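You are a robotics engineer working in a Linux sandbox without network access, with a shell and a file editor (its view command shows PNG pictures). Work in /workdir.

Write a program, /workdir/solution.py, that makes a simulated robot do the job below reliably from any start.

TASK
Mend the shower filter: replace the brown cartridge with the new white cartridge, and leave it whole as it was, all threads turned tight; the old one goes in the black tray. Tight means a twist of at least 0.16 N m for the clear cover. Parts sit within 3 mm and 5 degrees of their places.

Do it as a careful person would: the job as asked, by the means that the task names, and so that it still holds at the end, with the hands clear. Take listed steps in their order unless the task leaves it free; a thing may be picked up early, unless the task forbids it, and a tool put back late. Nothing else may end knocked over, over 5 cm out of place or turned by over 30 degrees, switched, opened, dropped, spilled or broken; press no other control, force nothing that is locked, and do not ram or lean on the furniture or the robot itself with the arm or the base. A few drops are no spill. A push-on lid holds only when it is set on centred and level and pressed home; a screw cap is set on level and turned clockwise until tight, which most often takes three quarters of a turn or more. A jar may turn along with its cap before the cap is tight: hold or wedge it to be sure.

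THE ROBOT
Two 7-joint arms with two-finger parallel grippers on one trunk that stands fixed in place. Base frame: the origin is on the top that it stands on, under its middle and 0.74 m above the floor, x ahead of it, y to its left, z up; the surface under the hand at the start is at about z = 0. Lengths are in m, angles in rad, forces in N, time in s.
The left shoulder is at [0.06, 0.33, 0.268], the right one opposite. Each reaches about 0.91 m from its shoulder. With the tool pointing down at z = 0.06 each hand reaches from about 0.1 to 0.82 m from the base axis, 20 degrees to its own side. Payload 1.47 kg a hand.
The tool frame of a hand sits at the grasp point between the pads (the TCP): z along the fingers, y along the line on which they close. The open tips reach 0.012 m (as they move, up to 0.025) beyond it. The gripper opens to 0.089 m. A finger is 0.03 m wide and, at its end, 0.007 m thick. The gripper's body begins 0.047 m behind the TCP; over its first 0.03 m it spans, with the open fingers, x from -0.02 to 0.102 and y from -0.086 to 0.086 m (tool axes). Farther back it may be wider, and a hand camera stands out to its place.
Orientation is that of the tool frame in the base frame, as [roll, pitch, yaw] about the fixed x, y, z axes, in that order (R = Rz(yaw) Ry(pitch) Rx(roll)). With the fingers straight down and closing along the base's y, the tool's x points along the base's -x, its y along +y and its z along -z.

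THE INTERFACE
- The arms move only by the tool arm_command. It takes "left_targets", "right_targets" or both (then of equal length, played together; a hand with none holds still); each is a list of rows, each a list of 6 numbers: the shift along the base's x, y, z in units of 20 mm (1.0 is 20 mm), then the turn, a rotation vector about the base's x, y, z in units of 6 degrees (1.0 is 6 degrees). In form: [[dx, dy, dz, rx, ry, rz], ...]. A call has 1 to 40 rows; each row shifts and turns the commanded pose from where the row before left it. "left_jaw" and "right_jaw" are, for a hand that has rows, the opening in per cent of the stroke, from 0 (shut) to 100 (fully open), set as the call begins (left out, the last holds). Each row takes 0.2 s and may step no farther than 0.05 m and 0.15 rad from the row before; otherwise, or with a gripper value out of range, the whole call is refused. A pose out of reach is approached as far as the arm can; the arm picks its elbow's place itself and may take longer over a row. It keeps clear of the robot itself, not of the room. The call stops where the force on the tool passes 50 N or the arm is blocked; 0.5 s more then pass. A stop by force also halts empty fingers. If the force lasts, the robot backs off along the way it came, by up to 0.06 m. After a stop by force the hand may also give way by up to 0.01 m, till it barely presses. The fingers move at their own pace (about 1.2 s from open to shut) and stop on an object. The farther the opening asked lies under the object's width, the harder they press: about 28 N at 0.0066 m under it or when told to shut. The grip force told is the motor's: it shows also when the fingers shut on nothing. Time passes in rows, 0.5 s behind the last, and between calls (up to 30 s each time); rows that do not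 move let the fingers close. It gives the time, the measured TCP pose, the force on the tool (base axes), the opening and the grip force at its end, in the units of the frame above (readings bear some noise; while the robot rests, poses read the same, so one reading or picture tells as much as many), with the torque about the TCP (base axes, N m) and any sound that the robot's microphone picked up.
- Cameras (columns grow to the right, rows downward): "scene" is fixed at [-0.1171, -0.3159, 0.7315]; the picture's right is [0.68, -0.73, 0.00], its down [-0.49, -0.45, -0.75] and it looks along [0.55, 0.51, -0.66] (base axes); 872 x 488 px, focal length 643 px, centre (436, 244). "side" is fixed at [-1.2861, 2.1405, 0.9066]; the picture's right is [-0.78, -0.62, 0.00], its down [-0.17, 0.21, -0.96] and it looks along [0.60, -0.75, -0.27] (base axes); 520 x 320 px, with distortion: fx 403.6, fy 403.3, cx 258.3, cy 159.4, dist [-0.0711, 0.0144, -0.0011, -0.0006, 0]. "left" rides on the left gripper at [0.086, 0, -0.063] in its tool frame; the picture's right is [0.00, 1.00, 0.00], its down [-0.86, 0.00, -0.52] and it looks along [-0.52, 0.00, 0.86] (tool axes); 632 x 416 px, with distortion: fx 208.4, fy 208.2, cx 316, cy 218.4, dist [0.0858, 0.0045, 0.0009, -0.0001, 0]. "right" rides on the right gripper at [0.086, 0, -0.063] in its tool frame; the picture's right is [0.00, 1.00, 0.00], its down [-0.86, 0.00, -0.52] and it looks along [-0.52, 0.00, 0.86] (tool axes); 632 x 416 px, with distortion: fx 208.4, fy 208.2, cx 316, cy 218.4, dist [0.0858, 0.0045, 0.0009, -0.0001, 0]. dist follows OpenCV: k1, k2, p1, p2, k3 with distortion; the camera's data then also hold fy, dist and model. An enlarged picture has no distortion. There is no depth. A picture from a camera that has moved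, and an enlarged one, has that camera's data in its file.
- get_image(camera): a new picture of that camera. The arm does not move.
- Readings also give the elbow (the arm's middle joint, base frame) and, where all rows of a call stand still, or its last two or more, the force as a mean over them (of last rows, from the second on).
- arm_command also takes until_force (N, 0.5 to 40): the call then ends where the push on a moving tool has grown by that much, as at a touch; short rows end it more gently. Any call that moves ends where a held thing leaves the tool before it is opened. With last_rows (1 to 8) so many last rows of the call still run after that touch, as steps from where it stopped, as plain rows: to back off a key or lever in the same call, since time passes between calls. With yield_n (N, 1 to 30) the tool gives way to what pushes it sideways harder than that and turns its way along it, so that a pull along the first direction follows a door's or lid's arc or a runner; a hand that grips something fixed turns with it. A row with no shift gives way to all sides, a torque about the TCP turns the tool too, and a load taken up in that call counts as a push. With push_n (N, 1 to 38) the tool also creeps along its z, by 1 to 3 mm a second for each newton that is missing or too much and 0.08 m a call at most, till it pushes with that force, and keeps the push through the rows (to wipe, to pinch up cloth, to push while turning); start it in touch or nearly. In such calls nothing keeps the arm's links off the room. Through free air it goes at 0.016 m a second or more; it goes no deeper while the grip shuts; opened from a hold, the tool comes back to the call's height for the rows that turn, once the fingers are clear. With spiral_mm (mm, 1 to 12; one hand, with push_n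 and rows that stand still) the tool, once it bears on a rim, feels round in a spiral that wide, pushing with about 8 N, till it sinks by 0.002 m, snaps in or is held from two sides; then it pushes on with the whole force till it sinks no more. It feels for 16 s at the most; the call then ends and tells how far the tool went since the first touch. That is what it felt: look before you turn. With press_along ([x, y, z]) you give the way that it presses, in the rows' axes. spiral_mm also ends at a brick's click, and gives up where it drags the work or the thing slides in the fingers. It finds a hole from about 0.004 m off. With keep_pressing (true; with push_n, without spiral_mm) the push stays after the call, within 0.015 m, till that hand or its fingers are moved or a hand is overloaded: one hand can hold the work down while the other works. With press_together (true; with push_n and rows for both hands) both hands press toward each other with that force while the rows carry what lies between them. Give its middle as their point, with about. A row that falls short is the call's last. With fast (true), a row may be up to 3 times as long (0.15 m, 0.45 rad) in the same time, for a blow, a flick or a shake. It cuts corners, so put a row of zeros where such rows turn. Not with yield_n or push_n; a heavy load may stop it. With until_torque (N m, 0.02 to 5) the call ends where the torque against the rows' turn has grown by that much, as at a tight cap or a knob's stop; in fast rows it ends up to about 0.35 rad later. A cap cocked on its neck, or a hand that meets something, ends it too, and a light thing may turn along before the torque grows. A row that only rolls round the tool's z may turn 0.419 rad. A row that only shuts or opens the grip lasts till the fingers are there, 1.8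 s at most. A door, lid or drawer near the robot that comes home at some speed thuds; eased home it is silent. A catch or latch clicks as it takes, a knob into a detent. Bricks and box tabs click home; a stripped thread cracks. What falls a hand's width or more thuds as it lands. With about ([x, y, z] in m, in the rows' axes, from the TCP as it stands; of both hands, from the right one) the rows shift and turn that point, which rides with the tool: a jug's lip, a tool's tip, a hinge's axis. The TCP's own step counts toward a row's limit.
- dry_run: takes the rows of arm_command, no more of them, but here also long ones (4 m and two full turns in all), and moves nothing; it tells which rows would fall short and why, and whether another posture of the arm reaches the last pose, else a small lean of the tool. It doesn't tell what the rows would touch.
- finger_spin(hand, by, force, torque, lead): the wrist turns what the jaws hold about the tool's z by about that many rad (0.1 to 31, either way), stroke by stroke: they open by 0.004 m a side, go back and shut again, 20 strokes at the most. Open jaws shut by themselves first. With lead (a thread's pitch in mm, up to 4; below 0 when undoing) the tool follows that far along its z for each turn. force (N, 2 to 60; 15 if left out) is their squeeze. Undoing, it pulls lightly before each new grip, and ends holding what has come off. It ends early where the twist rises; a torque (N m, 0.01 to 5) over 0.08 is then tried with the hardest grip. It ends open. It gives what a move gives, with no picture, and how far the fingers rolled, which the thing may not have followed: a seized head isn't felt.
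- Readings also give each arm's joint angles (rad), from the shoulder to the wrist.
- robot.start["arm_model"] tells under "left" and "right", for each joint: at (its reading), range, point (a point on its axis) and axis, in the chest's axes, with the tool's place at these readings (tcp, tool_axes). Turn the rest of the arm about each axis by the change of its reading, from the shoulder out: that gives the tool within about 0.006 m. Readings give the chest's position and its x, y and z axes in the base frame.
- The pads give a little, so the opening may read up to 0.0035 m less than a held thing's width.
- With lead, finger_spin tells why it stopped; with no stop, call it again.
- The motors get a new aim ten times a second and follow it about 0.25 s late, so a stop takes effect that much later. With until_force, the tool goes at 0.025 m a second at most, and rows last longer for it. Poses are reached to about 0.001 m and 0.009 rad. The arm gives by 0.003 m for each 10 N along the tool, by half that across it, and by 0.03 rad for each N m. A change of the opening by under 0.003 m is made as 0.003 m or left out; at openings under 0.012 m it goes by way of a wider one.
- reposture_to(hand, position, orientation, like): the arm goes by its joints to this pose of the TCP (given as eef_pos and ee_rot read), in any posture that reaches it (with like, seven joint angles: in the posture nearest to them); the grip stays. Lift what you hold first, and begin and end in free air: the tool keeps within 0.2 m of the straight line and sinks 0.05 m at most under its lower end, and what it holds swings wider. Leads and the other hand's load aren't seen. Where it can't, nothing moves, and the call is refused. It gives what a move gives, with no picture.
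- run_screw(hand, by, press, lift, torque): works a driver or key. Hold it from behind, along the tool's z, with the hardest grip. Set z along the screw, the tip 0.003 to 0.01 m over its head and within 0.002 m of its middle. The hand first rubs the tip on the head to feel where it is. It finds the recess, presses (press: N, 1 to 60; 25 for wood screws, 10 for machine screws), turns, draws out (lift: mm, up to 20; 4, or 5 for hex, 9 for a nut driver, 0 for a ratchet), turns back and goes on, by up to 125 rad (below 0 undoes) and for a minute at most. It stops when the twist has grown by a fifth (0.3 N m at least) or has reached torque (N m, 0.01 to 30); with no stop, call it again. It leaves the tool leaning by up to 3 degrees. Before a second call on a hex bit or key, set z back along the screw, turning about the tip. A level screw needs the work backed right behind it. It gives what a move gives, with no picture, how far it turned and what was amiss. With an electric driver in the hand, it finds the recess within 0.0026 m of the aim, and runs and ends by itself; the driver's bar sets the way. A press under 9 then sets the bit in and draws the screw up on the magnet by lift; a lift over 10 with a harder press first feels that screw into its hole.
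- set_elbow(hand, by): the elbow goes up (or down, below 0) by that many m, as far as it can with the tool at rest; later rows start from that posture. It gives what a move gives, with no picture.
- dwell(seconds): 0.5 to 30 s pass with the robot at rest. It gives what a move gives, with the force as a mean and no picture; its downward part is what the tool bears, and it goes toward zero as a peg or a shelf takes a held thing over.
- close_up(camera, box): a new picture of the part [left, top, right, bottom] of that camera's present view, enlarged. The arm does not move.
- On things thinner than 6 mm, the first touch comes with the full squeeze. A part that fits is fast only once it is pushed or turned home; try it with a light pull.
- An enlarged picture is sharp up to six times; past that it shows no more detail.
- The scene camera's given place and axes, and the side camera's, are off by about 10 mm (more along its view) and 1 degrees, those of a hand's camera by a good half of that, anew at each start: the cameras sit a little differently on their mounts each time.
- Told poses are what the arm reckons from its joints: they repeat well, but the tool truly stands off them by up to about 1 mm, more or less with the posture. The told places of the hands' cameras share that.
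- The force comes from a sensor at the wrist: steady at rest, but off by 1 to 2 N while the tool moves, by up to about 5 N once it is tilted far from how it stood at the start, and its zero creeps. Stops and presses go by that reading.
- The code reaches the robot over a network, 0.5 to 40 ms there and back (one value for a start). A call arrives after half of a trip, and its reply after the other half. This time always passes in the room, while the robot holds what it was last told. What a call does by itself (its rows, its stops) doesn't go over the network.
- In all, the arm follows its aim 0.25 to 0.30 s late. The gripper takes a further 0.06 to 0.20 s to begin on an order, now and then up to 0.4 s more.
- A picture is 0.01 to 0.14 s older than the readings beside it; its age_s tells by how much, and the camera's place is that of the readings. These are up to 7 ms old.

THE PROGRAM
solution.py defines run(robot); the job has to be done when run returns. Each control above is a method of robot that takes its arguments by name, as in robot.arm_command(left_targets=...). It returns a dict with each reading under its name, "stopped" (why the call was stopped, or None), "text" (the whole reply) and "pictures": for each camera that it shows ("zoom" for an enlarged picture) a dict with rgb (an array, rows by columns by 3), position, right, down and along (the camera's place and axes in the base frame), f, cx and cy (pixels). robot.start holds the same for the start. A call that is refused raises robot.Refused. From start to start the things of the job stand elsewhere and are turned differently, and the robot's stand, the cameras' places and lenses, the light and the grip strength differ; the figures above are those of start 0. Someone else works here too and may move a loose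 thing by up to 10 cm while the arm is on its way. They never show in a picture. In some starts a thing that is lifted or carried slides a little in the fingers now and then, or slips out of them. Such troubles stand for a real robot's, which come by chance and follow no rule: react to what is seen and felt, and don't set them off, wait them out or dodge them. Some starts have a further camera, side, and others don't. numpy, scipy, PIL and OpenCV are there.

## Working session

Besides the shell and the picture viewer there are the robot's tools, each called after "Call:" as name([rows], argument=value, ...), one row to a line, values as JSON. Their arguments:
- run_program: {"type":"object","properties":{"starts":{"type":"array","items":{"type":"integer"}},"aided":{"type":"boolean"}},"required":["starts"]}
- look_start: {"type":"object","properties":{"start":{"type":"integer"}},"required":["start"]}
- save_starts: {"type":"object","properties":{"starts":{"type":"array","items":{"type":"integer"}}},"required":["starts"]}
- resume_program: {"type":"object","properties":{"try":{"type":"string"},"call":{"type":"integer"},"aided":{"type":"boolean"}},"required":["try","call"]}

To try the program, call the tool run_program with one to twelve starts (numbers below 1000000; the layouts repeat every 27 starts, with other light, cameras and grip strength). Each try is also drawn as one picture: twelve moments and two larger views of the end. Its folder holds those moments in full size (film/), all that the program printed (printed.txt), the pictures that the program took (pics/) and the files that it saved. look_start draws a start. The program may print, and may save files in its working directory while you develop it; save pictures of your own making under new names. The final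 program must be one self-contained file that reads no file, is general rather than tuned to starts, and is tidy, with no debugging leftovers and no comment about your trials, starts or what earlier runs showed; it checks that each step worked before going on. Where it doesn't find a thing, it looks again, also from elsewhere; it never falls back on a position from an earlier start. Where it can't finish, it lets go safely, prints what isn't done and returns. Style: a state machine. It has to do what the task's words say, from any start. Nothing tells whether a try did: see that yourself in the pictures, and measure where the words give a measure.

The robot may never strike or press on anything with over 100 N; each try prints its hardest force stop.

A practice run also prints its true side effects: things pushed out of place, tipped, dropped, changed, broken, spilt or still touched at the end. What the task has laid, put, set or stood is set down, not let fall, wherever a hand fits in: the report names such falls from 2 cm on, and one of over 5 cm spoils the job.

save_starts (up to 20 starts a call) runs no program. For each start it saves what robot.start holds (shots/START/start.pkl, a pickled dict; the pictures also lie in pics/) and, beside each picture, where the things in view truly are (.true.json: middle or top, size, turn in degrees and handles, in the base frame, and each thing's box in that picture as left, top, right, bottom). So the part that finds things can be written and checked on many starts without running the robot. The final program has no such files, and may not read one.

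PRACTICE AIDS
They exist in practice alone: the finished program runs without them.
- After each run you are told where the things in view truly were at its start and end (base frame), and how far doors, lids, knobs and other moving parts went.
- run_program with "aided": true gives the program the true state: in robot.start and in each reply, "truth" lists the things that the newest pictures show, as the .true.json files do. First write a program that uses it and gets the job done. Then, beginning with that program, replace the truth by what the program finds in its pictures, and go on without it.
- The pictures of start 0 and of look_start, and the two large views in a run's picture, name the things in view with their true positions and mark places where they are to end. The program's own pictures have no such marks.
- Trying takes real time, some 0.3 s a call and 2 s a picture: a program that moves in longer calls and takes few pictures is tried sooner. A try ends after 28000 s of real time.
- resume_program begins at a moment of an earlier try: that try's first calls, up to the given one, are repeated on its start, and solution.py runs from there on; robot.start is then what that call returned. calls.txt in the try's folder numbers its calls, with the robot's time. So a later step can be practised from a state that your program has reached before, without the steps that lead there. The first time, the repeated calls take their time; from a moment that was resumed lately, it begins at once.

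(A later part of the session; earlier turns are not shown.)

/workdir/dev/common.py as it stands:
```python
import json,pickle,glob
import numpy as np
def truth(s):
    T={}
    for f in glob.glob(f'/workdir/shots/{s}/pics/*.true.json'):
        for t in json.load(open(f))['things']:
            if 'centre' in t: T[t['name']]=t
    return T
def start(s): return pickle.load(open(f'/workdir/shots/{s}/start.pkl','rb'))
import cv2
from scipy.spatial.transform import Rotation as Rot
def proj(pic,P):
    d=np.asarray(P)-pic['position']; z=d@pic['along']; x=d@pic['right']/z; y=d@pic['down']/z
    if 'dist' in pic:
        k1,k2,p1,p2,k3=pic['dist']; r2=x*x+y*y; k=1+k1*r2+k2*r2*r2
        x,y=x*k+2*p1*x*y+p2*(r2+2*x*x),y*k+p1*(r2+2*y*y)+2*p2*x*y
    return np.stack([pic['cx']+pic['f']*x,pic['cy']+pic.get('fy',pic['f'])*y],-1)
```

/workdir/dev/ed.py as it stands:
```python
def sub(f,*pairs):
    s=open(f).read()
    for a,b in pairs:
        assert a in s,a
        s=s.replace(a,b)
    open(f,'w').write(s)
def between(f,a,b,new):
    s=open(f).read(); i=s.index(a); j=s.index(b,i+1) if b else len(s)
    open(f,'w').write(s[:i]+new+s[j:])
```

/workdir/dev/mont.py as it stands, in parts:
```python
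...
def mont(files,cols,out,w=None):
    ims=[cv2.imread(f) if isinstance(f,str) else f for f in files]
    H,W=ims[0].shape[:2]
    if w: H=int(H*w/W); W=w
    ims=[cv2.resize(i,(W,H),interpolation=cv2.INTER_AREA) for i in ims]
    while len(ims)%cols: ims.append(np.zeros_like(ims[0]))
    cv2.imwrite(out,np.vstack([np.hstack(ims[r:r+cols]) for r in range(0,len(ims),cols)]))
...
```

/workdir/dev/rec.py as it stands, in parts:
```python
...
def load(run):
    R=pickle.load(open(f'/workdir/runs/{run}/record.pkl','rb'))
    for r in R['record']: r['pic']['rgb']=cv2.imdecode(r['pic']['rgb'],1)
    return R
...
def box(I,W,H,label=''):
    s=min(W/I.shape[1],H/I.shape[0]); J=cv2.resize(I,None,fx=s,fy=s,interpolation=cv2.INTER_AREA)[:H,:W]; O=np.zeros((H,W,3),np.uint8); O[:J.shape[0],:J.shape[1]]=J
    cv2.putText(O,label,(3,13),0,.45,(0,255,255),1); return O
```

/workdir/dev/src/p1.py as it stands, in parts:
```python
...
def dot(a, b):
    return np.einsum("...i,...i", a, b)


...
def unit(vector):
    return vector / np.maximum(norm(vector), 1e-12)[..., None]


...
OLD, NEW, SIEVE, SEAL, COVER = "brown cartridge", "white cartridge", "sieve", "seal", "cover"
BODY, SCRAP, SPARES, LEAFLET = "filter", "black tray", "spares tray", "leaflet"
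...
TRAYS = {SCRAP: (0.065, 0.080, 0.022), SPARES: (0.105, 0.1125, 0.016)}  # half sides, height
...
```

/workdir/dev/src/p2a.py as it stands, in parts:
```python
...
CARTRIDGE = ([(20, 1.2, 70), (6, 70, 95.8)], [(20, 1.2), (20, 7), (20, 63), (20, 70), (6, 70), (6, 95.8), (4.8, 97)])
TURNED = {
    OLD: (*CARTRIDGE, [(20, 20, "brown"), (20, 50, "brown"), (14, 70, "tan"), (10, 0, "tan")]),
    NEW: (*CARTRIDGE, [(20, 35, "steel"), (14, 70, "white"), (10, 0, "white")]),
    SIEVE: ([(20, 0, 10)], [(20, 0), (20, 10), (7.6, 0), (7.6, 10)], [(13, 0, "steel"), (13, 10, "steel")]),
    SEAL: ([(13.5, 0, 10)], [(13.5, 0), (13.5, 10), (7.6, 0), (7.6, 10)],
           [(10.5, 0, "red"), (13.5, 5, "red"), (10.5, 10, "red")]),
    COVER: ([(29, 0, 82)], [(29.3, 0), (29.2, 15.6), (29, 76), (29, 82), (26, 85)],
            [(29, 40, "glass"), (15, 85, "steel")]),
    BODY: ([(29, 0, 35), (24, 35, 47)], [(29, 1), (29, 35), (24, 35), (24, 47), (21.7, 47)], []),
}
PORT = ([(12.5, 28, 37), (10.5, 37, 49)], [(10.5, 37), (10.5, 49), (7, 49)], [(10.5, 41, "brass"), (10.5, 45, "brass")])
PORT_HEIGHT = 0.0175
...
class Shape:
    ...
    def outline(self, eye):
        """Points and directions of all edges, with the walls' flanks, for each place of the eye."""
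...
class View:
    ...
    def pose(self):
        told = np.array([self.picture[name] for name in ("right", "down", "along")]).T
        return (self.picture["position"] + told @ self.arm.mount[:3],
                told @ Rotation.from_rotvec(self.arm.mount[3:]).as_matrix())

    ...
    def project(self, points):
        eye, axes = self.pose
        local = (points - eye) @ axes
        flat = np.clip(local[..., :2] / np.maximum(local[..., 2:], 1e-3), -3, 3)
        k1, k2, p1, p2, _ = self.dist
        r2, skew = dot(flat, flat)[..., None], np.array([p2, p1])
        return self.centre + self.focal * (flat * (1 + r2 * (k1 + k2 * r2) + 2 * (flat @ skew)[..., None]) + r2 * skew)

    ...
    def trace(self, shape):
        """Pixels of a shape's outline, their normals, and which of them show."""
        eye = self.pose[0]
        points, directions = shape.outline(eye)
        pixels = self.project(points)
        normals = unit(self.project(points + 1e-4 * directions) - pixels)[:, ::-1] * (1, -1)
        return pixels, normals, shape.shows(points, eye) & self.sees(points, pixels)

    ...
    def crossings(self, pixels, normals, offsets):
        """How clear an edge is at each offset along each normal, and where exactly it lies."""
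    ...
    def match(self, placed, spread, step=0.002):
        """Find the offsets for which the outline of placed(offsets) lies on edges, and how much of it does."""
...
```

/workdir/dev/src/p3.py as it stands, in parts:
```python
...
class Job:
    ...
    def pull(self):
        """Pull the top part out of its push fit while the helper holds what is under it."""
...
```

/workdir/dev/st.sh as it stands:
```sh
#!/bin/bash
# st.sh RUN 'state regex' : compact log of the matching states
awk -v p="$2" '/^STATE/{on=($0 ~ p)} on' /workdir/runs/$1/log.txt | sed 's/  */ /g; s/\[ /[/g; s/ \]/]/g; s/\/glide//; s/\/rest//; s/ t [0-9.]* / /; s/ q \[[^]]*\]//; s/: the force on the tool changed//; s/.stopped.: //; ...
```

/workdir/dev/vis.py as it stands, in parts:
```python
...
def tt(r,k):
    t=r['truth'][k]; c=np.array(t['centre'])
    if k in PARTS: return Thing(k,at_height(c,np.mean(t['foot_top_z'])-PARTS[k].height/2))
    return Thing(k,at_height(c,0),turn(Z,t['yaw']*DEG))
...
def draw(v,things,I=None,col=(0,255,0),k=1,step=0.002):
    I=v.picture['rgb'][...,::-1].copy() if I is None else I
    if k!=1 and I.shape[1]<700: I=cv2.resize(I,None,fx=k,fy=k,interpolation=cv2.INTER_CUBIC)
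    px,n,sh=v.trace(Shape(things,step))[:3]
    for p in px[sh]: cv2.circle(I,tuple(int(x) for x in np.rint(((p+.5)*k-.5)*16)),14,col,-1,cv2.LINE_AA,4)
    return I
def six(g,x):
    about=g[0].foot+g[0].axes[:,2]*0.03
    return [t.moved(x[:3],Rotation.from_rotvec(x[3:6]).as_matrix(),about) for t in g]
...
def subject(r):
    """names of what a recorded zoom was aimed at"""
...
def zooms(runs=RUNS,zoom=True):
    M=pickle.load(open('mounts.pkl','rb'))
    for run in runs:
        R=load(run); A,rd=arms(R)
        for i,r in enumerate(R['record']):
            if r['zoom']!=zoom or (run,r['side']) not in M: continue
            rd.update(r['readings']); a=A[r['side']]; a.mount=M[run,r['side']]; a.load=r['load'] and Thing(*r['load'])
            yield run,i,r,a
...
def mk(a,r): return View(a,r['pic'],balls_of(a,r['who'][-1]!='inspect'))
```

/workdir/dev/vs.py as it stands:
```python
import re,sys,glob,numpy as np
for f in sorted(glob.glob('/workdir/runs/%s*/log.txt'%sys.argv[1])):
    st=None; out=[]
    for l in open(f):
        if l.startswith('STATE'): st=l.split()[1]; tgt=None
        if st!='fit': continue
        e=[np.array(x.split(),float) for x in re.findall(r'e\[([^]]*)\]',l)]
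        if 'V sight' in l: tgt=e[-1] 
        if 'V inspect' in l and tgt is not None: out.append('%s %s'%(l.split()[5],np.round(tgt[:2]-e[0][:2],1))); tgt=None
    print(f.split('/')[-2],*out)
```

```bash
cd /workdir/dev; time python3 v2.py; python3 vs.py 020; cat rec.py l1.py
```

```text
015_start0 left 30 [-0.0054  0.0053 -0.0005 -0.0032  0.0033  0.0067 -0.0004 -0.0002] [0.2 0.2 0.2 2.1 2.1]
017_start13 left 38 [ 0.0016 -0.0015  0.0026  0.0071 -0.0038  0.0026  0.0002 -0.0001] [0.3 0.2 0.2 2.3 3.3]
017_start19 left 33 [ 0.001   0.0011  0.0024 -0.0014  0.0091  0.0056  0.0005 -0.0002] [0.2 0.1 0.3 2.3 2.6]
017_start22 left 37 [ 0.0062 -0.0015  0.0015  0.0074  0.0035  0.0029 -0.0005  0.0002] [0.3 0.3 0.3 2.6 3.4]
020_start3 left 33 [-0.0018  0.0018  0.0087  0.0012 -0.0006  0.0014  0.0002  0.0013] [0.3 0.3 0.4 2.1 3.4]
020_start5 left 32 [-0.0046 -0.0011  0.0014  0.0009 -0.0018  0.0022 -0.0006 -0.0009] [0.2 0.3 0.3 3.3 4.8]
020_start10 right 31 [ 0.0029  0.0038  0.0006  0.0008  0.0063 -0.0044 -0.0001  0.    ] [0.3 0.1 0.3 2.1 2.7]
020_start10 left 6 [-0.0005 -0.0008 -0.0067 -0.0066  0.0009  0.     -0.0002 -0.0004] [0.1 0.1 0.2 1.8 1.8]
020_start101 left 34 [-0.0056  0.0041  0.0032 -0.0065 -0.0002  0.0011 -0.0002 -0.0001] [0.3 0.2 0.4 3.1 2.8]
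('brown', 'brown', False) 0 13 [-0.2  0.  -0.3  3.7 -0.1] [0.4 0.4 0.4 2.7 1.4]
('brown', 'brown', True) 0 6 [-0.1  0.1 -0.   3.  -0.2] [0.4 0.4 0.3 4.1 4.3]
('cover', 'cover', False) 0 15 [ 0.4  0.3 -0.3 -5.5  1. ] [0.6 0.4 0.3 7.1 4.1]
('cover', 'cover', True) 0 17 [ 0.3 -0.2  0.5 -2.3 -0.8] [0.3 0.2 0.2 3.4 3. ]
('filte', 'brown', False) 0 16 [-0.1  0.1 -0.3  3.4 -0.4] [0.3 0.3 0.2 4.7 2.7]
('filte', 'cover', False) 0 58 [ 0.2 -0.   0.2 -2.1 -0.5] [0.4 0.3 0.2 3.1 3.3]
('filte', 'cover', False) 1 12 [ 0.5 -0.  -0.4 -3.4 -0.6] [ 1.   0.4  1.2 11.2  4.8]
('filte', 'filte', False) 0 11 [-0.1  0.1 -0.3  5.  -0.5] [0.3 0.3 0.4 3.1 2.7]
('filte', 'seal', False) 0 22 [-0.2 -0.1  0.   1.3 -1.3] [0.3 0.3 0.3 3.2 2.2]
('filte', 'sieve', False) 0 21 [-0.3  0.1 -0.   1.3 -2. ] [0.2 0.3 0.2 6.1 3.3]
('filte', 'white', False) 0 11 [ 0.  -0.  -0.5  3.7  2.6] [0.2 0.2 0.2 4.9 4.5]
('seal', 'seal', False) 0 14 [-0.2  0.  -0.1 -1.5  1.2] [0.2 0.3 0.2 3.2 2.5]
('sieve', 'sieve', False) 0 16 [-0.3 -0.1  0.1 -0.6  6.5] [0.4 0.5 0.4 5.1 7.4]
('sieve', 'sieve', True) 0 25 [-0.1 -0.   0.2 -0.4 -1. ] [0.4 0.3 0.3 4.1 5.2]
('white', 'white', False) 0 9 [-0.2  0.  -0.7  5.6 -0.3] [0.4 0.5 0.3 3.3 1.6]
('white', 'white', True) 0 8 [ 0.3  0.1 -0.3 10.8  0.5] [ 1.1  0.6  0.3 14.1  3. ]
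020_start10 white [ 1.4 -0.7] sieve [ 0.3 -0.3] seal [-0.9 -0.7] cover [ 1.9 -0.1]
020_start101 white [ 1.4 -0.6] sieve [1.4 0.7] seal [ 1.  -0.4] cover [ 1.1 -0.1]
020_start3 white [1.1 0. ] sieve [-0.4 -0.2] seal [-0.2 -0.1] cover [0.3 1.1]
020_start5 white [ 4.1 -0.4] white [ 1.9 -2.5] sieve [0.7 0.1] sieve [-0.1  0.5] seal [1.2 1. ] cover [2.  1.3]
from common import *
from mont import mont
def load(run):
    R=pickle.load(open(f'/workdir/runs/{run}/record.pkl','rb'))
    for r in R['record']: r['pic']['rgb']=cv2.imdecode(r['pic']['rgb'],1)
    return R
def bgr(r): return r['pic']['rgb'][...,::-1].copy()
def box(I,W,H,label=''):
    s=min(W/I.shape[1],H/I.shape[0]); J=cv2.resize(I,None,fx=s,fy=s,interpolation=cv2.INTER_AREA)[:H,:W]; O=np.zeros((H,W,3),np.uint8); O[:J.shape[0],:J.shape[1]]=J
    cv2.putText(O,label,(3,13),0,.45,(0,255,255),1); return O
from rec import *
import sys
R=load(sys.argv[1])
mont([box(bgr(R['record'][int(i)]),632,416,str(i)) for i in sys.argv[2:]],3,'m.png')
real	0m27.187s
user	0m47.435s
sys	0m0.607s
```

```bash
cd /workdir/dev; for s in 3 5 10 101; do echo == $s; grep "V calibrate" ../runs/020_start$s/log.txt; ./st.sh 020_start$s 'STATE fit' | grep -E "^ V (sight|inspect)" | cut -c1-150 | head -14; done
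```

```text
== 3
      V calibrate [-0.0019  0.002   0.0087  0.0051  0.0003  0.0011] filte e[0.4 1.5] yaw -6
 V sight fit 0.69 filte e[1.6 0.4] yaw 0 
 V inspect fit 0.69 0.69 white e[0.5 0.4 0.7] tilt 1/0 load [0.0082 0. 0.0708] [-0.1829 -0.0029 -0.9831]
 V inspect fit 0.49 0.49 white e[-2. 2.9 -1.5] tilt 1/0 load [0.0047 0.0007 0.0725] [-0.1573 -0.0073 -0.9875]
 V sight fit 0.75 filte e[0.1 0.6] yaw 0 white e[-0.5 0.7 -0.5] tilt 1/0
 V inspect fit 0.84 0.84 sieve e[-0.1 0.9 0.3] tilt 0/0 load [-0.0006 -0.0007 0.0258] [-0.0088 -0.007 -0.9999]
 V inspect fit 0.73 0.73 sieve e[0.1 1.3 0.7] tilt 1/0 load [-0.0011 -0.0002 0.0255] [-0.0116 -0.0057 -0.9999]
 V sight fit 0.71 filte e[0. 0.7] yaw -0 sieve e[0.3 0.5 -0.] tilt 0/0
 V inspect fit 0.83 0.83 seal e[0.5 0.6 0.1] tilt 0/0 load [0.0009 -0.0004 0.027] [-0.0041 -0.0043 -1.]
 V inspect fit 0.82 0.81 seal e[0.1 0.9 0.7] tilt 0/1 load [0.0009 0.0002 0.027] [-0.0051 -0.0042 -1.]
 V sight fit 0.67 filte e[1.7 2.2] yaw 0 seal e[0.9 2.7 -0.] tilt 0/0
 V inspect fit 0.67 0.68 cover e[0.6 1.6 -0.1] tilt 0/0 load [-0.0007 0. 0.063] [-0.0007 0.002 -1.]
 V inspect fit 0.68 0.68 cover e[0.4 1.2 0.1] tilt 1/1 load [-0.0006 0.0003 0.0633] [0.0011 -0.0047 -1.]
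== 5
      V calibrate [-0.0046 -0.0007  0.0009  0.0065 -0.0032  0.0013] filte e[-0.1 -1.6] yaw 17
 V sight fit 0.40 filte e[0.9 -0.3] yaw 0 
 V inspect fit 0.22 0.26 white e[-3.2 0.1 4.8] tilt 19/29 load [0.015 0.0001 0.0626] [-0.08 0.0004 -0.9968]
 V inspect fit 0.45 0.74 white e[-0.3 -0.8 0.7] tilt 11/10 load [0.0256 -0.0005 0.0658] [-0.2756 0.0137 -0.9612]
 V sight fit 0.66 filte e[0.7 -2.6] yaw 0 
 V inspect fit 0.64 0.64 white e[-1.2 -0.1 0.9] tilt 1/1 load [0.0258 -0.0003 0.0655] [-0.2785 0.0132 -0.9603]
 V inspect fit 0.5 0.5 white e[-1. -0.8 0.5] tilt 1/2 load [0.0256 -0.0002 0.0655] [-0.2785 0.01 -0.9604]
 V sight fit 0.70 filte e[0.6 -0.3] yaw -0 white e[0.7 -0.2 -0.5] tilt 0/0
 V inspect fit 0.72 0.72 sieve e[0. -0.3 0.7] tilt 0/0 load [-0.001 0.0009 0.0251] [-0.0094 0.0005 -1.]
 V inspect fit 0.71 0.71 sieve e[-0.7 -0.5 0.6] tilt 1/1 load [-0.0006 0.0003 0.0255] [-0.0038 0.0012 -1.]
 V sight fit 0.70 filte e[0.4 -0.] yaw -0 white e[-0.4 -0. -0.5] tilt 0/0
 V inspect fit 0.71 0.71 sieve e[-0.3 -0.5 1.1] tilt 0/0 load [-0.0001 0.0002 0.0257] [-0.0048 0.0017 -1.]
 V inspect fit 0.63 0.63 sieve e[-0.1 -0.5 0.6] tilt 0/0 load [-0.0005 0.0001 0.0257] [-0.0119 0.0013 -0.9999]
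 V sight fit 0.63 filte e[0.2 0.3] yaw -4 sieve e[0.6 0.5 0.] tilt 0/0
 V inspect fit 0.68 0.68 seal e[-0.6 -0.5 0.1] tilt 0/0 load [-0.0014 0.0004 0.0275] [-0.0067 -0.0045 -1.]
== 10
      V calibrate [0.0036 0.0044 0.0008 0.0045 0.0026 0.0009] filte e[0.1 0.1] yaw 1
      V calibrate [-0.0004 -0.0015 -0.0066 -0.0094  0.0008  0.0005] filte e[-0.2 -0.3] yaw 0
 V sight fit 0.70 filte e[0.5 -0.6] yaw -1 
 V inspect fit 0.67 0.67 white e[-0.9 0.1 -0.] tilt 1/0 load [-0.0003 0.0003 0.0724] [-0.0111 -0.0008 -0.9999]
 V inspect fit 0.45 0.45 white e[0.2 -0.5 0.] tilt 1/1 load [0.0011 0.0012 0.0718] [-0.0142 -0.0155 -0.9998]
 V sight fit 0.62 filte e[0.7 -0.2] yaw -5 white e[-0.1 -0.4 -0.5] tilt 0/0
 V inspect fit 0.79 0.79 sieve e[-0.4 -0.1 0.2] tilt 0/0 load [-0.0005 0.0002 0.0294] [-0.1773 0.0015 -0.9842]
 V inspect fit 0.65 0.65 sieve e[0.5 -0.1 0.3] tilt 0/0 load [-0. 0.0002 0.0296] [-0.1807 0.0012 -0.9835]
 V sight fit 0.59 filte e[1. 0.4] yaw 5 sieve e[0.4 0.2 0.] tilt 0/0
 V inspect fit 0.6 0.6 seal e[1.3 0.9 1.3] tilt 1/0 load [0.002 -0.0002 0.0251] [-0.016 0.0064 -0.9999]
 V inspect fit 0.59 0.59 seal e[1.2 0.6 1.8] tilt 0/1 load [0.0024 0.0002 0.0243] [-0.0238 -0.0022 -0.9997]
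 V sight fit 0.67 filte e[0.6 0.5] yaw -0 seal e[1.2 -0.5 0.] tilt 0/0
 V inspect fit 0.67 0.67 cover e[-0.7 -0.4 0.2] tilt 0/0 load [-0.0009 -0.0001 0.0628] [-0.0011 0.0009 -1.]
 V inspect fit 0.66 0.67 cover e[-0.5 0.1 0.2] tilt 0/0 load [-0.0016 0.0002 0.0634] [0.0097 0.0023 -1.]
== 101
      V calibrate [-0.0054  0.0047  0.003  -0.0013 -0.0021 -0.0022] filte e[-0.5 -0.1] yaw 12
 V sight fit 0.67 filte e[1.5 -0.2] yaw 0 
 V inspect fit 0.69 0.69 white e[0.1 0.4 0.2] tilt 1/0 load [0.0079 -0. 0.0735] [-0.1893 0.0051 -0.9819]
 V inspect fit 0.49 0.49 white e[-0.1 -0.4 0.1] tilt 1/2 load [0.0083 0.0002 0.0732] [-0.1846 0.002 -0.9828]
 V sight fit 0.73 filte e[1. 0.1] yaw 0 white e[0.9 0.2 -0.5] tilt 0/0
 V inspect fit 0.79 0.79 sieve e[-0.5 -0.5 0.7] tilt 1/0 load [0.0009 0.0007 0.0254] [-0.0051 0.001 -1.]
 V inspect fit 0.7 0.7 sieve e[0.2 0. 0.7] tilt 1/0 load [0.0011 0.0003 0.0255] [-0.0079 0.0008 -1.]
 V sight fit 0.69 filte e[0.9 -0.] yaw 1 sieve e[0.8 -0.4 0.] tilt 1/0
 V inspect fit 0.73 0.71 seal e[-0.2 -0. 0.2] tilt 0/0 load [0.0006 0.0004 0.0266] [-0.0074 0.0001 -1.]
 V inspect fit 0.67 0.67 seal e[-0.3 -0.2 0.9] tilt 1/1 load [0.0011 0.0002 0.026] [0.0007 -0.0003 -1.]
 V sight fit 0.64 filte e[1.4 -0.1] yaw 10 seal e[0.9 0.1 -0.] tilt 1/0
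 V inspect fit 0.66 0.67 cover e[-0.2 0.2 0.7] tilt 0/0 load [0.0006 0. 0.0622] [-0.0017 0.0038 -1.]
 V inspect fit 0.64 0.64 cover e[-0.1 -0.2 0.1] tilt 0/0 load [0.0004 0. 0.0621] [-0.0012 0.0038 -1.]
```

```bash
cd /workdir/dev; cat > v9.py <<'E'
from vis import *
from collections import defaultdict
import scipy.sparse as sp
class Lab(Shape):
    def __init__(s,things,step): s.lab=[]; s.wl=[]; s.ax=[]; super().__init__(things,step)
    def add_turned(s,foot,axes,walls,rims,rings):
        n='PORT' if rims is PORT[1] else 'CART' if rims is CARTRIDGE[1] else next(k for k in TURNED if TURNED[k][1] is rims)
        if n=='CART' and len(sys.argv)>1: n=rings[0][2]
        k=len(s.edges); super().add_turned(foot,axes,walls,rims,rings)
        for rim,e in zip(rims,s.edges[k:]): s.lab+=[(n,'rim',rim)]*len(e); s.ax+=[axes[:,2]]*len(e)
        for w,(b,a,l,r) in zip(walls,s.walls[-len(walls):]): s.wl.append(((n,'wall',w),int(l/s.step+.3),b,a))
idx={}
def ix(k): return idx.setdefault(k,len(idx))
D=[]
for run,i,r,a in zooms():
    if 'seek' in r['who'] or 'review' in r['who']: continue
    if 'inspect' in r['who']: r['who']=['inspect']
    names=subject(r)
    if names[0] in TRAYS or max(r['truth'][n]['tilt'] for n in names)>0 or (r['who'][-1]=='inspect' and names==[SEAL]): continue
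    v=mk(a,r); g=[tt(r,n) for n in names]
    x,fit=v.match(lambda x:six(g,x),np.array([.002,.002,.001,.005,.005,.02]))
    if fit<.5: continue
    g2=six(g,x); S=Lab(g2,.002); px,nm,sh=v.trace(S); P,Dr=S.outline(v.pose[0]); lab=list(S.lab); ax=list(S.ax); out=list(np.cross(Dr[:len(lab)],ax))
    for l,c,b,aa in S.wl:
        p=P[len(lab):len(lab)+2*c]-b; out+=list(unit(p-np.outer(p@aa,aa))); lab+=[l]*2*c; ax+=[aa]*2*c
    rate=lambda d:dot(v.project(P+1e-4*np.array(d))-px,nm)/1e-4
    about=g[0].foot+Z*.03
    Jp=np.array([rate(e) for e in np.eye(3)]+[rate(np.cross(e,P-about)) for e in np.eye(3)]).T
    cl,ex=v.crossings(px[sh],nm[sh],np.arange(-8,9.))
    D.append(dict(key=(run,i),run=(run,a.side),x=x,Jp=Jp[sh],Jr=rate(out)[sh],Jh=rate(ax)[sh],lab=[l for l,s in zip(lab,sh) if s],cl=cl,ex=ex,ax=v.pose[1],c=(about-v.pose[0]),held=r['who'][-1]=='inspect',n=(names[0][:5],names[-1][:5],r['who'][-1]=='inspect')))
for d in D:
    d['ip']=[ix((d['key'],k)) for k in range(6)]; d['im']=[ix((d['run'],k)) for k in range(8)]
    d['ir']=np.array([ix((l,'r')) for l in d['lab']]); d['ih']=np.array([ix((l,'h')) for l in d['lab']])
N=len(idx); u=np.zeros(N)
for blur in (2.5,2,2,1.5,1.5,1.2,1.2):
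    H=np.zeros((N,N)); G=np.zeros(N); hit=defaultdict(list)
    for k,j in idx.items():
        s=.0007 if k[1] in('r','h') else .02; H[j,j]+=1/s**2; G[j]-=u[j]/s**2
    for d in D:
        n=len(d['Jr']); J=sp.coo_matrix((np.c_[d['Jp'],d['Jr'],d['Jh']].ravel(),(np.repeat(np.arange(n),8),np.c_[np.tile(d['ip'],(n,1)),d['ir'],d['ih']].ravel())),shape=(n,N)).tocsr()
        miss=d['ex']-(J@u)[:,None]; pull=d['cl']*np.exp(-.5*(miss/blur)**2); w=pull/(pull.sum(1,keepdims=True)+.2)/9
        for l,p in zip(d['lab'],pull.max(1)): hit[l].append(p)
        K=(J.T@sp.diags(w.sum(1))@J).tocoo(); H[K.row,K.col]+=K.data; G+=J.T@dot(w,miss)
        ax=d['ax']; B=np.zeros((5,14)); B[:,:5]=np.eye(5); B[:3,6:9]=ax; B[:3,9:12]=np.cross(ax.T,d['c']).T; B[:2,12:]=-np.eye(2); B[3:,9:12]=ax[:2]
        sg=np.array([.0005,.0005,.0005]+[.006 if d['held'] else .002]*2); ii=d['ip']+d['im']; e=(d['x'][:5]+B@u[ii])/sg; B/=sg[:,None]; w=1/(1+e**2/6)
        H[np.ix_(ii,ii)]+=B.T*w@B; G[ii]-=B.T@(w*e); d['e']=e*sg
    u+=np.linalg.solve(H,G)
for l in sorted(hit): print(l,len(hit[l]),'hit %.2f dr %.2f dh %.2f'%(np.mean(hit[l]),1e3*u[idx[l,'r']],1e3*u[idx[l,'h']]))
M=pickle.load(open('mounts.pkl','rb'))
for k in M: M[k]=M[k]+u[[idx[k,j] for j in range(6)]]; print(k,M[k])
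pickle.dump(M,open('mounts2.pkl','wb'))
E
time python3 v9.py x
```

```text
('PORT', 'rim', (7, 49)) 2251 hit 0.75 dr 0.54 dh 0.18
('PORT', 'rim', (10.5, 37)) 2215 hit 0.66 dr -0.32 dh -1.04
('PORT', 'rim', (10.5, 49)) 5426 hit 0.69 dr -0.77 dh 0.09
('PORT', 'wall', (10.5, 37, 49)) 2429 hit 0.91 dr -0.60 dh 0.00
('PORT', 'wall', (12.5, 28, 37)) 1450 hit 0.68 dr -0.20 dh -0.00
('brown', 'rim', (4.8, 97)) 885 hit 0.68 dr 0.11 dh 0.53
('brown', 'rim', (6, 70)) 353 hit 0.66 dr 0.05 dh 0.33
('brown', 'rim', (6, 95.8)) 1062 hit 0.80 dr 0.03 dh 0.29
('brown', 'rim', (20, 1.2)) 558 hit 0.90 dr -0.09 dh -0.30
('brown', 'rim', (20, 7)) 558 hit 0.63 dr -0.07 dh 0.44
('brown', 'rim', (20, 63)) 1731 hit 0.91 dr 0.02 dh 0.23
('brown', 'rim', (20, 70)) 2596 hit 0.82 dr -0.12 dh -0.04
('brown', 'wall', (6, 70, 95.8)) 1134 hit 0.71 dr -0.03 dh -0.00
('brown', 'wall', (20, 1.2, 70)) 2428 hit 0.80 dr -0.18 dh -0.00
('cover', 'rim', (26, 85)) 7906 hit 0.87 dr -0.06 dh 0.58
('cover', 'rim', (29, 76)) 3962 hit 0.78 dr -0.10 dh 0.39
('cover', 'rim', (29, 82)) 8986 hit 0.74 dr -0.07 dh 0.48
('cover', 'rim', (29.2, 15.6)) 4105 hit 0.69 dr -0.76 dh -0.32
('cover', 'rim', (29.3, 0)) 4196 hit 0.44 dr -0.55 dh -0.21
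('cover', 'wall', (29, 0, 82)) 8364 hit 0.64 dr -0.57 dh 0.00
('filter', 'rim', (21.7, 47)) 3269 hit 0.69 dr -0.17 dh 1.30
('filter', 'rim', (24, 35)) 2710 hit 0.72 dr 0.38 dh 1.26
('filter', 'rim', (24, 47)) 3812 hit 0.79 dr -0.24 dh 0.49
('filter', 'rim', (29, 1)) 4277 hit 0.55 dr -0.11 dh 1.17
('filter', 'rim', (29, 35)) 7648 hit 0.62 dr -0.08 dh 0.21
('filter', 'wall', (24, 35, 47)) 948 hit 0.50 dr 0.31 dh -0.00
('filter', 'wall', (29, 0, 35)) 4369 hit 0.66 dr -0.16 dh 0.00
('seal', 'rim', (7.6, 10)) 807 hit 0.87 dr -0.06 dh 0.34
('seal', 'rim', (13.5, 0)) 868 hit 0.86 dr -0.03 dh 0.33
('seal', 'rim', (13.5, 10)) 1699 hit 0.90 dr -0.01 dh 0.23
('seal', 'wall', (13.5, 0, 10)) 410 hit 0.89 dr -0.02 dh -0.00
('sieve', 'rim', (7.6, 10)) 1283 hit 0.79 dr -0.08 dh 0.30
('sieve', 'rim', (20, 0)) 2437 hit 0.74 dr -0.05 dh 0.17
('sieve', 'rim', (20, 10)) 4984 hit 0.76 dr -0.01 dh 0.26
('sieve', 'wall', (20, 0, 10)) 840 hit 0.71 dr -0.07 dh 0.00
('steel', 'rim', (4.8, 97)) 674 hit 0.61 dr 0.09 dh 0.41
('steel', 'rim', (6, 70)) 282 hit 0.55 dr 0.01 dh 0.03
('steel', 'rim', (6, 95.8)) 817 hit 0.70 dr 0.05 dh 0.28
('steel', 'rim', (20, 1.2)) 474 hit 0.89 dr 0.03 dh 0.01
('steel', 'rim', (20, 7)) 477 hit 0.70 dr 0.16 dh 0.28
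('steel', 'rim', (20, 63)) 1319 hit 0.63 dr -0.06 dh -0.03
('steel', 'rim', (20, 70)) 2010 hit 0.78 dr -0.15 dh -0.03
('steel', 'wall', (6, 70, 95.8)) 972 hit 0.77 dr -0.05 dh 0.00
('steel', 'wall', (20, 1.2, 70)) 2123 hit 0.79 dr -0.13 dh -0.00
('015_start0', 'left') [-0.0053  0.0053 -0.0002 -0.0041  0.0024  0.0091]
('017_start13', 'left') [ 0.0017 -0.0015  0.0029  0.0056 -0.0048  0.0046]
('017_start19', 'left') [ 0.0004  0.0013  0.0027 -0.0018  0.0124  0.0014]
('017_start22', 'left') [ 0.0064 -0.0012  0.0019  0.0071  0.002   0.003 ]
('020_start3', 'left') [-0.0021  0.0018  0.0091  0.0002  0.0007  0.0017]
('020_start5', 'left') [-0.0048 -0.0014  0.0017 -0.0014 -0.0015  0.0061]
('020_start10', 'right') [ 0.0023  0.0039  0.001   0.0001  0.0102 -0.0091]
('020_start10', 'left') [-0.0007 -0.0006 -0.0062 -0.0056  0.0018  0.0001]
('020_start101', 'left') [-0.0059  0.0042  0.0035 -0.0074  0.002  -0.0021]
real	0m30.043s
user	0m47.972s
sys	0m0.676s
```

```bash
cd /workdir/dev; cat > t2.py <<'E'
from vis import *
out=[]
for run,i,r,a in zooms(['020_start3']):
    if r['who'][-1]=='calibrate' or 'calibrate' in r['who'] or i<12 or (subject(r)==[BODY] and 'inspect' not in r['who']):
        names=subject(r); v=mk(a,r); g=[tt(r,n) for n in names]
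        if names[0]!=BODY: continue
        x,fit=v.match(lambda x:six(g,x),np.array([.002,.002,.001,.001,.001,.02]))
        out.append(draw(v,six(g,x),k=1.5,step=.003)); print(i,out[-1].shape)
mont([box(o,948,640) for o in (out[0],out[1],out[2],out[-1])],2,'m.png')
E
python3 t2.py
```

```text
5 (622, 948, 3)
7 (622, 948, 3)
9 (622, 948, 3)
11 (622, 948, 3)
39 (622, 948, 3)
```

View /workdir/dev/m.png

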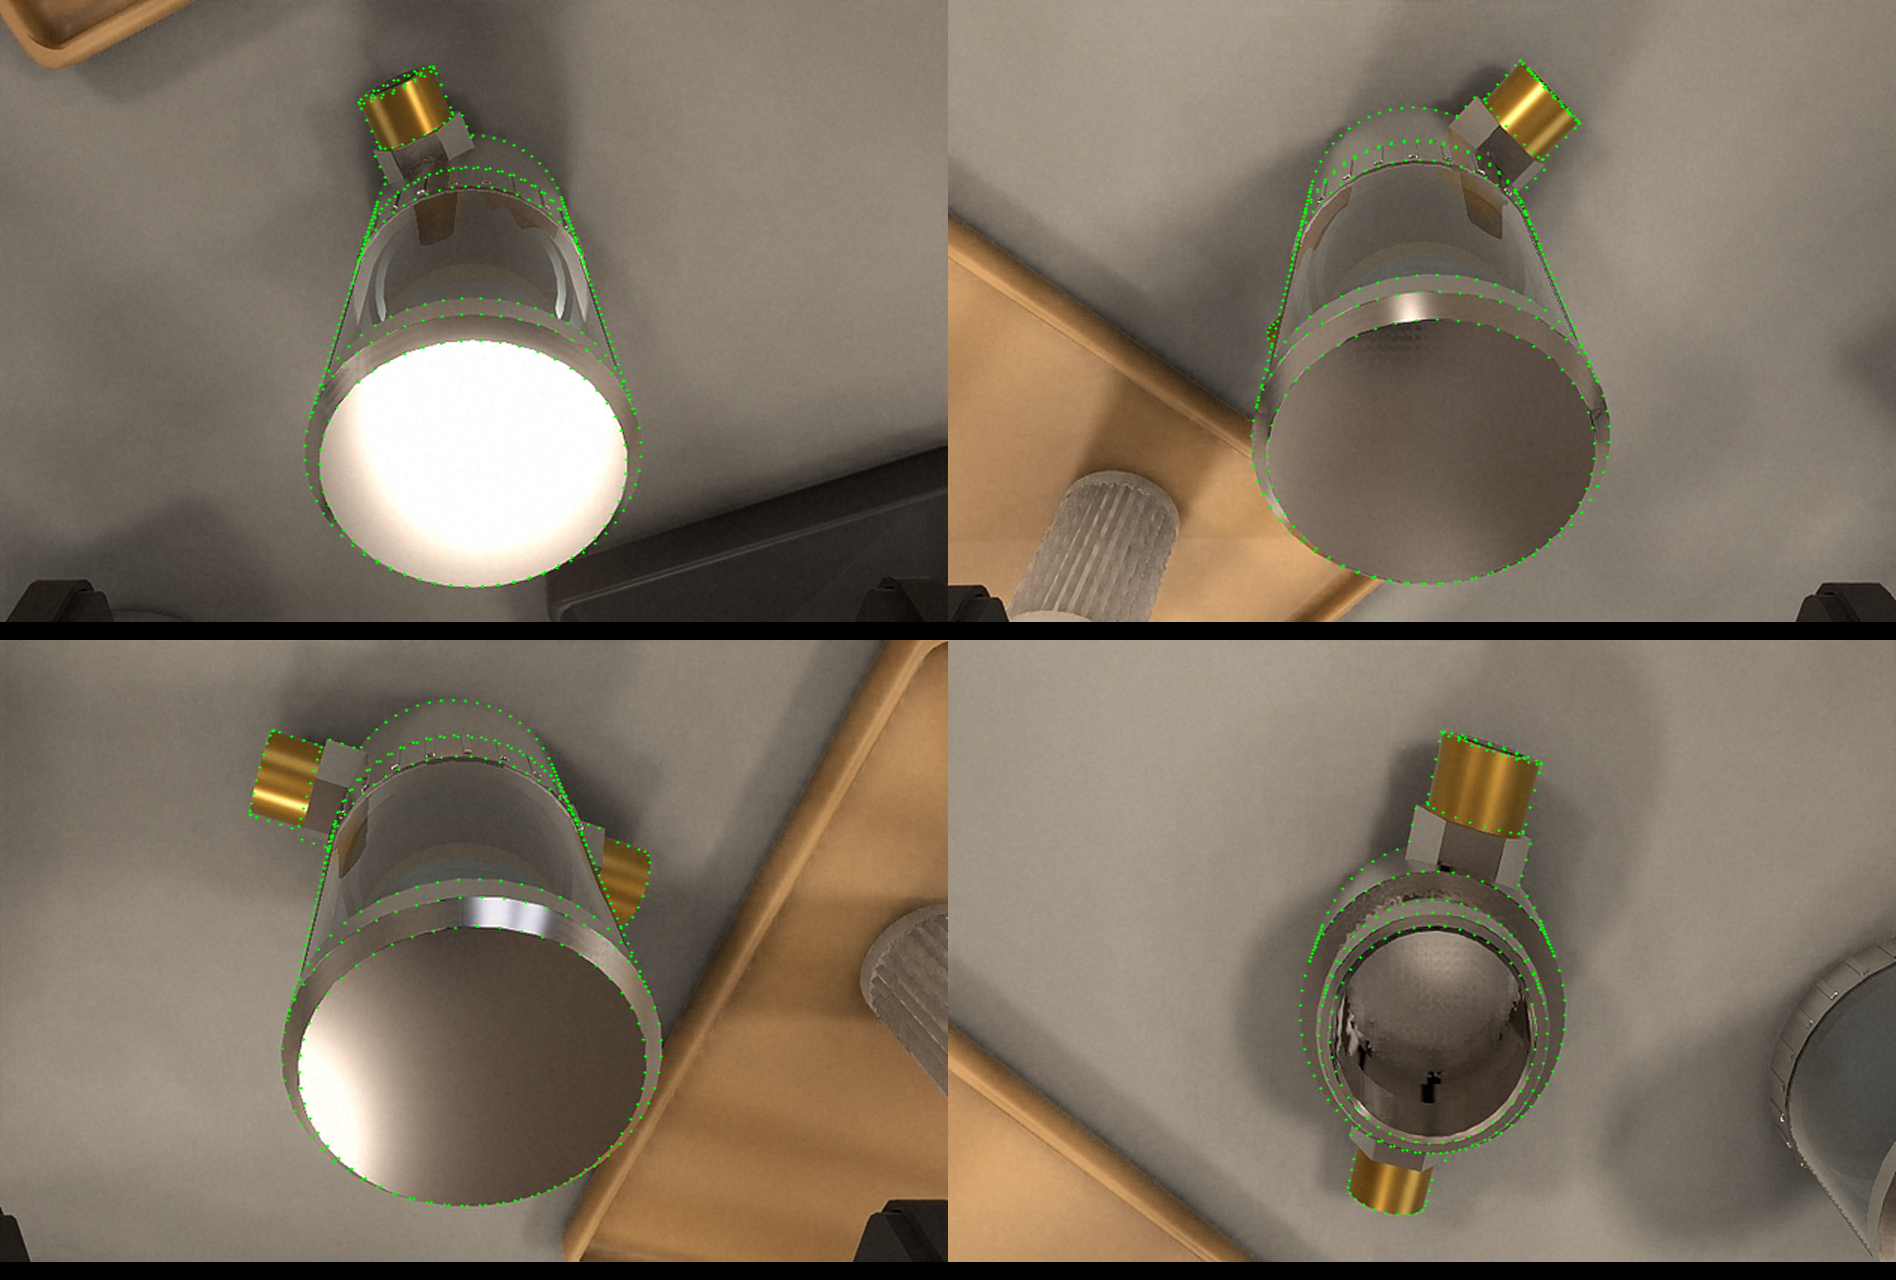

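```bash
cd /workdir/dev; python3 - <<'E'
from ed import *
sub('src/p2a.py',
("""    COVER: ([(29, 0, 82)], [(29.3, 0), (29.2, 15.6), (29, 76), (29, 82), (26, 85)],""","""    COVER: ([(28.4, 0, 76), (29, 76, 82)], [(28.7, 0), (28.5, 15), (29, 76), (29, 82), (26, 85)],"""),
("""BODY: ([(29, 0, 35), (24, 35, 47)], [(29, 1), (29, 35), (24, 35), (24, 47), (21.7, 47)], []),""","""BODY: ([(29, 2, 35), (24, 35, 47)], [(29, 2), (29, 35), (24.3, 36), (24, 47), (21.5, 48)], []),"""),
("""PORT = ([(12.5, 28, 37), (10.5, 37, 49)], [(10.5, 37), (10.5, 49), (7, 49)], [(10.5, 41, "brass"), (10.5, 45, "brass")])""","""PORT = ([(12.3, 28, 36), (10, 36, 49)], [(10, 36), (10, 49), (7.5, 49)], [(10, 41, "brass"), (10, 45, "brass")])"""))
E
python3 v2.py | cut -c1-120; python3 v9.py | grep -v -E "sieve|seal"
```

```text
015_start0 left 30 [-0.0054  0.005  -0.0003 -0.0052  0.0034  0.0066 -0.0004 -0.0002] [0.2 0.3 0.3 1.7 1.7]
017_start13 left 38 [ 0.0014 -0.0016  0.0028  0.0053 -0.0028  0.0016  0.0001 -0.0001] [0.2 0.2 0.3 1.8 3. ]
017_start19 left 33 [ 0.0008  0.0009  0.0027 -0.0029  0.0098  0.0052  0.0004 -0.0001] [0.2 0.2 0.4 1.8 2. ]
017_start22 left 37 [ 0.0066 -0.0015  0.0018  0.0059  0.0009  0.0056 -0.0005  0.0003] [0.2 0.2 0.3 1.6 2.5]
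020_start3 left 33 [-0.0018  0.0017  0.0089 -0.0003 -0.0005  0.0016  0.0002  0.0014] [0.2 0.3 0.4 2.1 2.9]
020_start5 left 33 [-0.0047 -0.0013  0.0016 -0.0008 -0.0008  0.0019 -0.0006 -0.0009] [0.2 0.3 0.2 3.5 5. ]
020_start10 right 31 [ 0.0026  0.0037  0.0009 -0.0003  0.008  -0.0065 -0.0001  0.0001] [0.2 0.1 0.3 1.7 3.3]
020_start10 left 6 [-0.0006 -0.001  -0.0066 -0.0079  0.0013  0.0002 -0.0002 -0.0004] [0.2 0.1 0.2 1.7 1.6]
020_start101 left 34 [-0.0057  0.004   0.0035 -0.0079  0.0004  0.0007 -0.0002 -0.    ] [0.2 0.3 0.4 2.8 1.7]
('brown', 'brown', False) 0 13 [ 0.   0.  -0.5  2.1  0.2] [0.3 0.3 0.4 2.6 1.2]
('brown', 'brown', True) 0 6 [ 0.1  0.1 -0.1  1.2 -0.2] [0.4 0.4 0.3 4.  4.2]
('cover', 'cover', False) 0 15 [-0.   0.2 -0.1  1.7 -0.1] [0.3 0.4 0.3 4.1 3.6]
('cover', 'cover', True) 0 17 [-0.2 -0.1  0.5  2.1 -0.6] [0.3 0.3 0.2 3.1 3. ]
('filte', 'brown', False) 0 16 [ 0.   0.1 -0.3  3.4 -0.4] [0.3 0.3 0.2 4.4 2.7]
('filte', 'cover', False) 0 58 [-0.1 -0.   0.4  1.  -0.7] [0.3 0.2 0.2 2.1 2.1]
('filte', 'cover', False) 1 12 [ 0.3 -0.1 -0.  -1.  -0.3] [0.4 0.5 0.3 4.3 4.5]
('filte', 'filte', False) 0 12 [-0.   0.  -0.3  3.9  0.6] [0.3 0.3 0.3 3.6 2.8]
('filte', 'seal', False) 0 22 [ 0.  -0.1 -0.1  1.6 -1.4] [0.3 0.3 0.2 2.7 2.3]
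('filte', 'sieve', False) 0 21 [-0.1  0.1 -0.   1.4 -1.7] [0.2 0.3 0.2 5.9 3.2]
('filte', 'white', False) 0 11 [ 0.2  0.  -0.5  2.   4. ] [0.2 0.2 0.2 4.8 4.7]
('seal', 'seal', False) 0 14 [ 0.1  0.  -0.2 -3.1  1.5] [0.2 0.3 0.2 3.  2.6]
('sieve', 'sieve', False) 0 16 [-0.  -0.  -0.  -2.1  6.5] [0.4 0.5 0.4 5.1 7.4]
('sieve', 'sieve', True) 0 25 [-0.  -0.   0.1 -1.8 -1.1] [0.4 0.3 0.3 4.1 5.4]
('white', 'white', False) 0 9 [ 0.   0.1 -0.8  4.1 -0.1] [0.4 0.5 0.3 3.3 1.4]
('white', 'white', True) 0 8 [ 0.4  0.1 -0.5  9.2  0.4] [ 1.1  0.6  0.3 14.1  3. ]
('CART', 'rim', (4.8, 97)) 1557 hit 0.65 dr 0.11 dh 0.43
('CART', 'rim', (6, 70)) 635 hit 0.61 dr 0.03 dh 0.15
('CART', 'rim', (6, 95.8)) 1878 hit 0.76 dr 0.04 dh 0.24
('CART', 'rim', (20, 1.2)) 1032 hit 0.89 dr -0.05 dh -0.12
('CART', 'rim', (20, 7)) 1035 hit 0.67 dr 0.03 dh 0.40
('CART', 'rim', (20, 63)) 3048 hit 0.79 dr -0.02 dh 0.09
('CART', 'rim', (20, 70)) 4607 hit 0.80 dr -0.14 dh -0.06
('CART', 'wall', (6, 70, 95.8)) 2106 hit 0.74 dr -0.04 dh 0.00
('CART', 'wall', (20, 1.2, 70)) 4550 hit 0.79 dr -0.17 dh -0.00
('PORT', 'rim', (7.5, 49)) 2480 hit 0.74 dr 0.87 dh 0.12
('PORT', 'rim', (10, 36)) 2154 hit 0.70 dr 0.20 dh -0.03
('PORT', 'rim', (10, 49)) 5288 hit 0.73 dr -0.26 dh 0.06
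('PORT', 'wall', (10, 36, 49)) 2436 hit 0.89 dr -0.11 dh 0.00
('PORT', 'wall', (12.3, 28, 36)) 1443 hit 0.71 dr -0.02 dh -0.00
('cover', 'rim', (26, 85)) 7908 hit 0.87 dr -0.04 dh 0.48
('cover', 'rim', (28.5, 15)) 3975 hit 0.69 dr -0.19 dh -0.07
('cover', 'rim', (28.7, 0)) 4144 hit 0.44 dr -0.06 dh -0.56
('cover', 'rim', (29, 76)) 3963 hit 0.78 dr -0.09 dh 0.29
('cover', 'rim', (29, 82)) 8991 hit 0.74 dr -0.06 dh 0.38
('cover', 'wall', (28.4, 0, 76)) 6952 hit 0.68 dr -0.19 dh -0.00
('cover', 'wall', (29, 76, 82)) 612 hit 0.84 dr -0.09 dh -0.00
('filter', 'rim', (21.5, 48)) 3183 hit 0.67 dr 0.00 dh 0.35
('filter', 'rim', (24, 47)) 3809 hit 0.79 dr -0.25 dh 0.49
('filter', 'rim', (24.3, 36)) 2891 hit 0.70 dr 0.09 dh 0.35
('filter', 'rim', (29, 2)) 4289 hit 0.55 dr -0.12 dh 0.36
('filter', 'rim', (29, 35)) 7896 hit 0.62 dr -0.09 dh 0.22
('filter', 'wall', (24, 35, 47)) 946 hit 0.55 dr 0.37 dh -0.00
('filter', 'wall', (29, 2, 35)) 4127 hit 0.66 dr -0.18 dh 0.00
('015_start0', 'left') [-0.0053  0.0051 -0.0001 -0.0048  0.0027  0.0087]
('017_start13', 'left') [ 0.0016 -0.0017  0.0029  0.0047 -0.004   0.0039]
('017_start19', 'left') [ 0.0002  0.0011  0.0027 -0.0025  0.0133  0.0006]
('017_start22', 'left') [ 0.0064 -0.0013  0.0019  0.0064  0.0017  0.0033]
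('020_start3', 'left') [-0.0021  0.0016  0.0091 -0.0004  0.0007  0.0018]
('020_start5', 'left') [-0.0047 -0.0016  0.0018 -0.0022 -0.0017  0.0063]
('020_start10', 'right') [ 0.0023  0.0038  0.001  -0.0003  0.0099 -0.0088]
('020_start10', 'left') [-0.0007 -0.0006 -0.0061 -0.0057  0.0019 -0.0001]
('020_start101', 'left') [-0.0061  0.0041  0.0035 -0.008   0.0031 -0.0032]
```

```bash
cd /workdir/dev; sed -i 's/if r\[.who.\]\[-1\]==.calibrate.:/if "calibrate" in r["who"]:/; s/^    for i,r in enumerate(R\[.record.\]):/&\n        if "inspect" in r["who"]: r["who"]=["inspect"]\n        if "seek" in r["who"]: continue/; s/if len(cal)==3: S.calibrate(a,cal); \(print.*\)$/if len(cal)==3: S.calibrate(a,cal); \1; cal=[]/' v8.py; time python3 v8.py 017_start13 017_start19 017_start22 020_start3 020_start5 020_start10 020_start101
```

```text
017_start13 mount [ 0.0008 -0.0017  0.003   0.0052  0.0001 -0.0004] [ 0.0014 -0.0016  0.0028  0.0053 -0.0028  0.0016] [ 0.0001 -0.0003  0.    ] [np.float64(0.66), np.float64(0.66), np.float64(0.64)]
017_start19 mount [ 0.001   0.0009  0.0027 -0.0027  0.0093  0.0051] [ 0.0008  0.0009  0.0027 -0.0029  0.0098  0.0052] [ 0.0004 -0.0001  0.    ] [np.float64(0.73), np.float64(0.66), np.float64(0.71)]
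017_start22 mount [ 0.0059 -0.0017  0.0022  0.006   0.0046 -0.0008] [ 0.0066 -0.0015  0.0018  0.0059  0.0009  0.0056] [-0.0007  0.0005  0.    ] [np.float64(0.6), np.float64(0.59), np.float64(0.6)]
none 020_start5 42 sieve sieve
none 020_start5 45 sieve sieve
('filter', 'cover') 42 fit 0.54 0.67 max [2.3 1.8 0.  0.  0.4]
('in', 'cover') 21 fit 0.00 0.00 max [1.3 1.7 0.8 0.8 0.1]
('cover', 'cover') 14 fit 0.70 0.76 max [1.2 1.  0.  0.  0.2]
('filter', 'seal') 28 fit 0.55 0.69 max [2.5 3.4 0.  7.8 0.6]
('in', 'seal') 21 fit 0.00 0.00 max [2.  2.4 2.8 9.5 0.1]
('seal', 'seal') 13 fit 0.90 0.96 max [0.7 1.2 0.  0.  0.1]
('filter', 'sieve') 21 fit 0.54 0.68 max [1.2 1.6 0.  1.7 0.5]
('in', 'sieve') 25 fit 0.00 0.00 max [1.1 1.4 0.9 1.1 0.1]
('sieve', 'sieve') 14 fit 0.69 0.80 max [1.  2.  0.  0.  0.1]
('filter', 'brown cartridge') 14 fit 0.61 0.70 max [0.9 1.9 0.  0.9 0.4]
('black tray', 'black tray') 3 fit 0.88 0.93 max [8.  4.2 0.  0.  0.2]
('in', 'brown cartridge') 8 fit 0.00 0.00 max [0.9 1.2 1.  1.2 0.1]
('brown cartridge', 'brown cartridge') 12 fit 0.74 0.80 max [1.  1.1 0.  0.  0.2]
('white cartridge', 'white cartridge') 12 fit 0.73 0.79 max [0.9 0.8 0.  0.  0.2]
('filter', 'filter') 11 fit 0.41 0.71 max [0.9 1.4 0.  0.  0.3]
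('in', 'white cartridge') 16 fit 0.00 0.00 max [ 2.5  3.1  2.  18.3  0.1]
('filter', 'white cartridge') 17 fit 0.62 0.70 max [1.6 1.6 0.1 3.8 0.4]
('spares tray', 'spares tray') 1 fit 0.54 0.54 max [ 1.4 14.   0.   0.   0.2]
real	1m13.652s
user	1m58.590s
sys	0m0.572s
```

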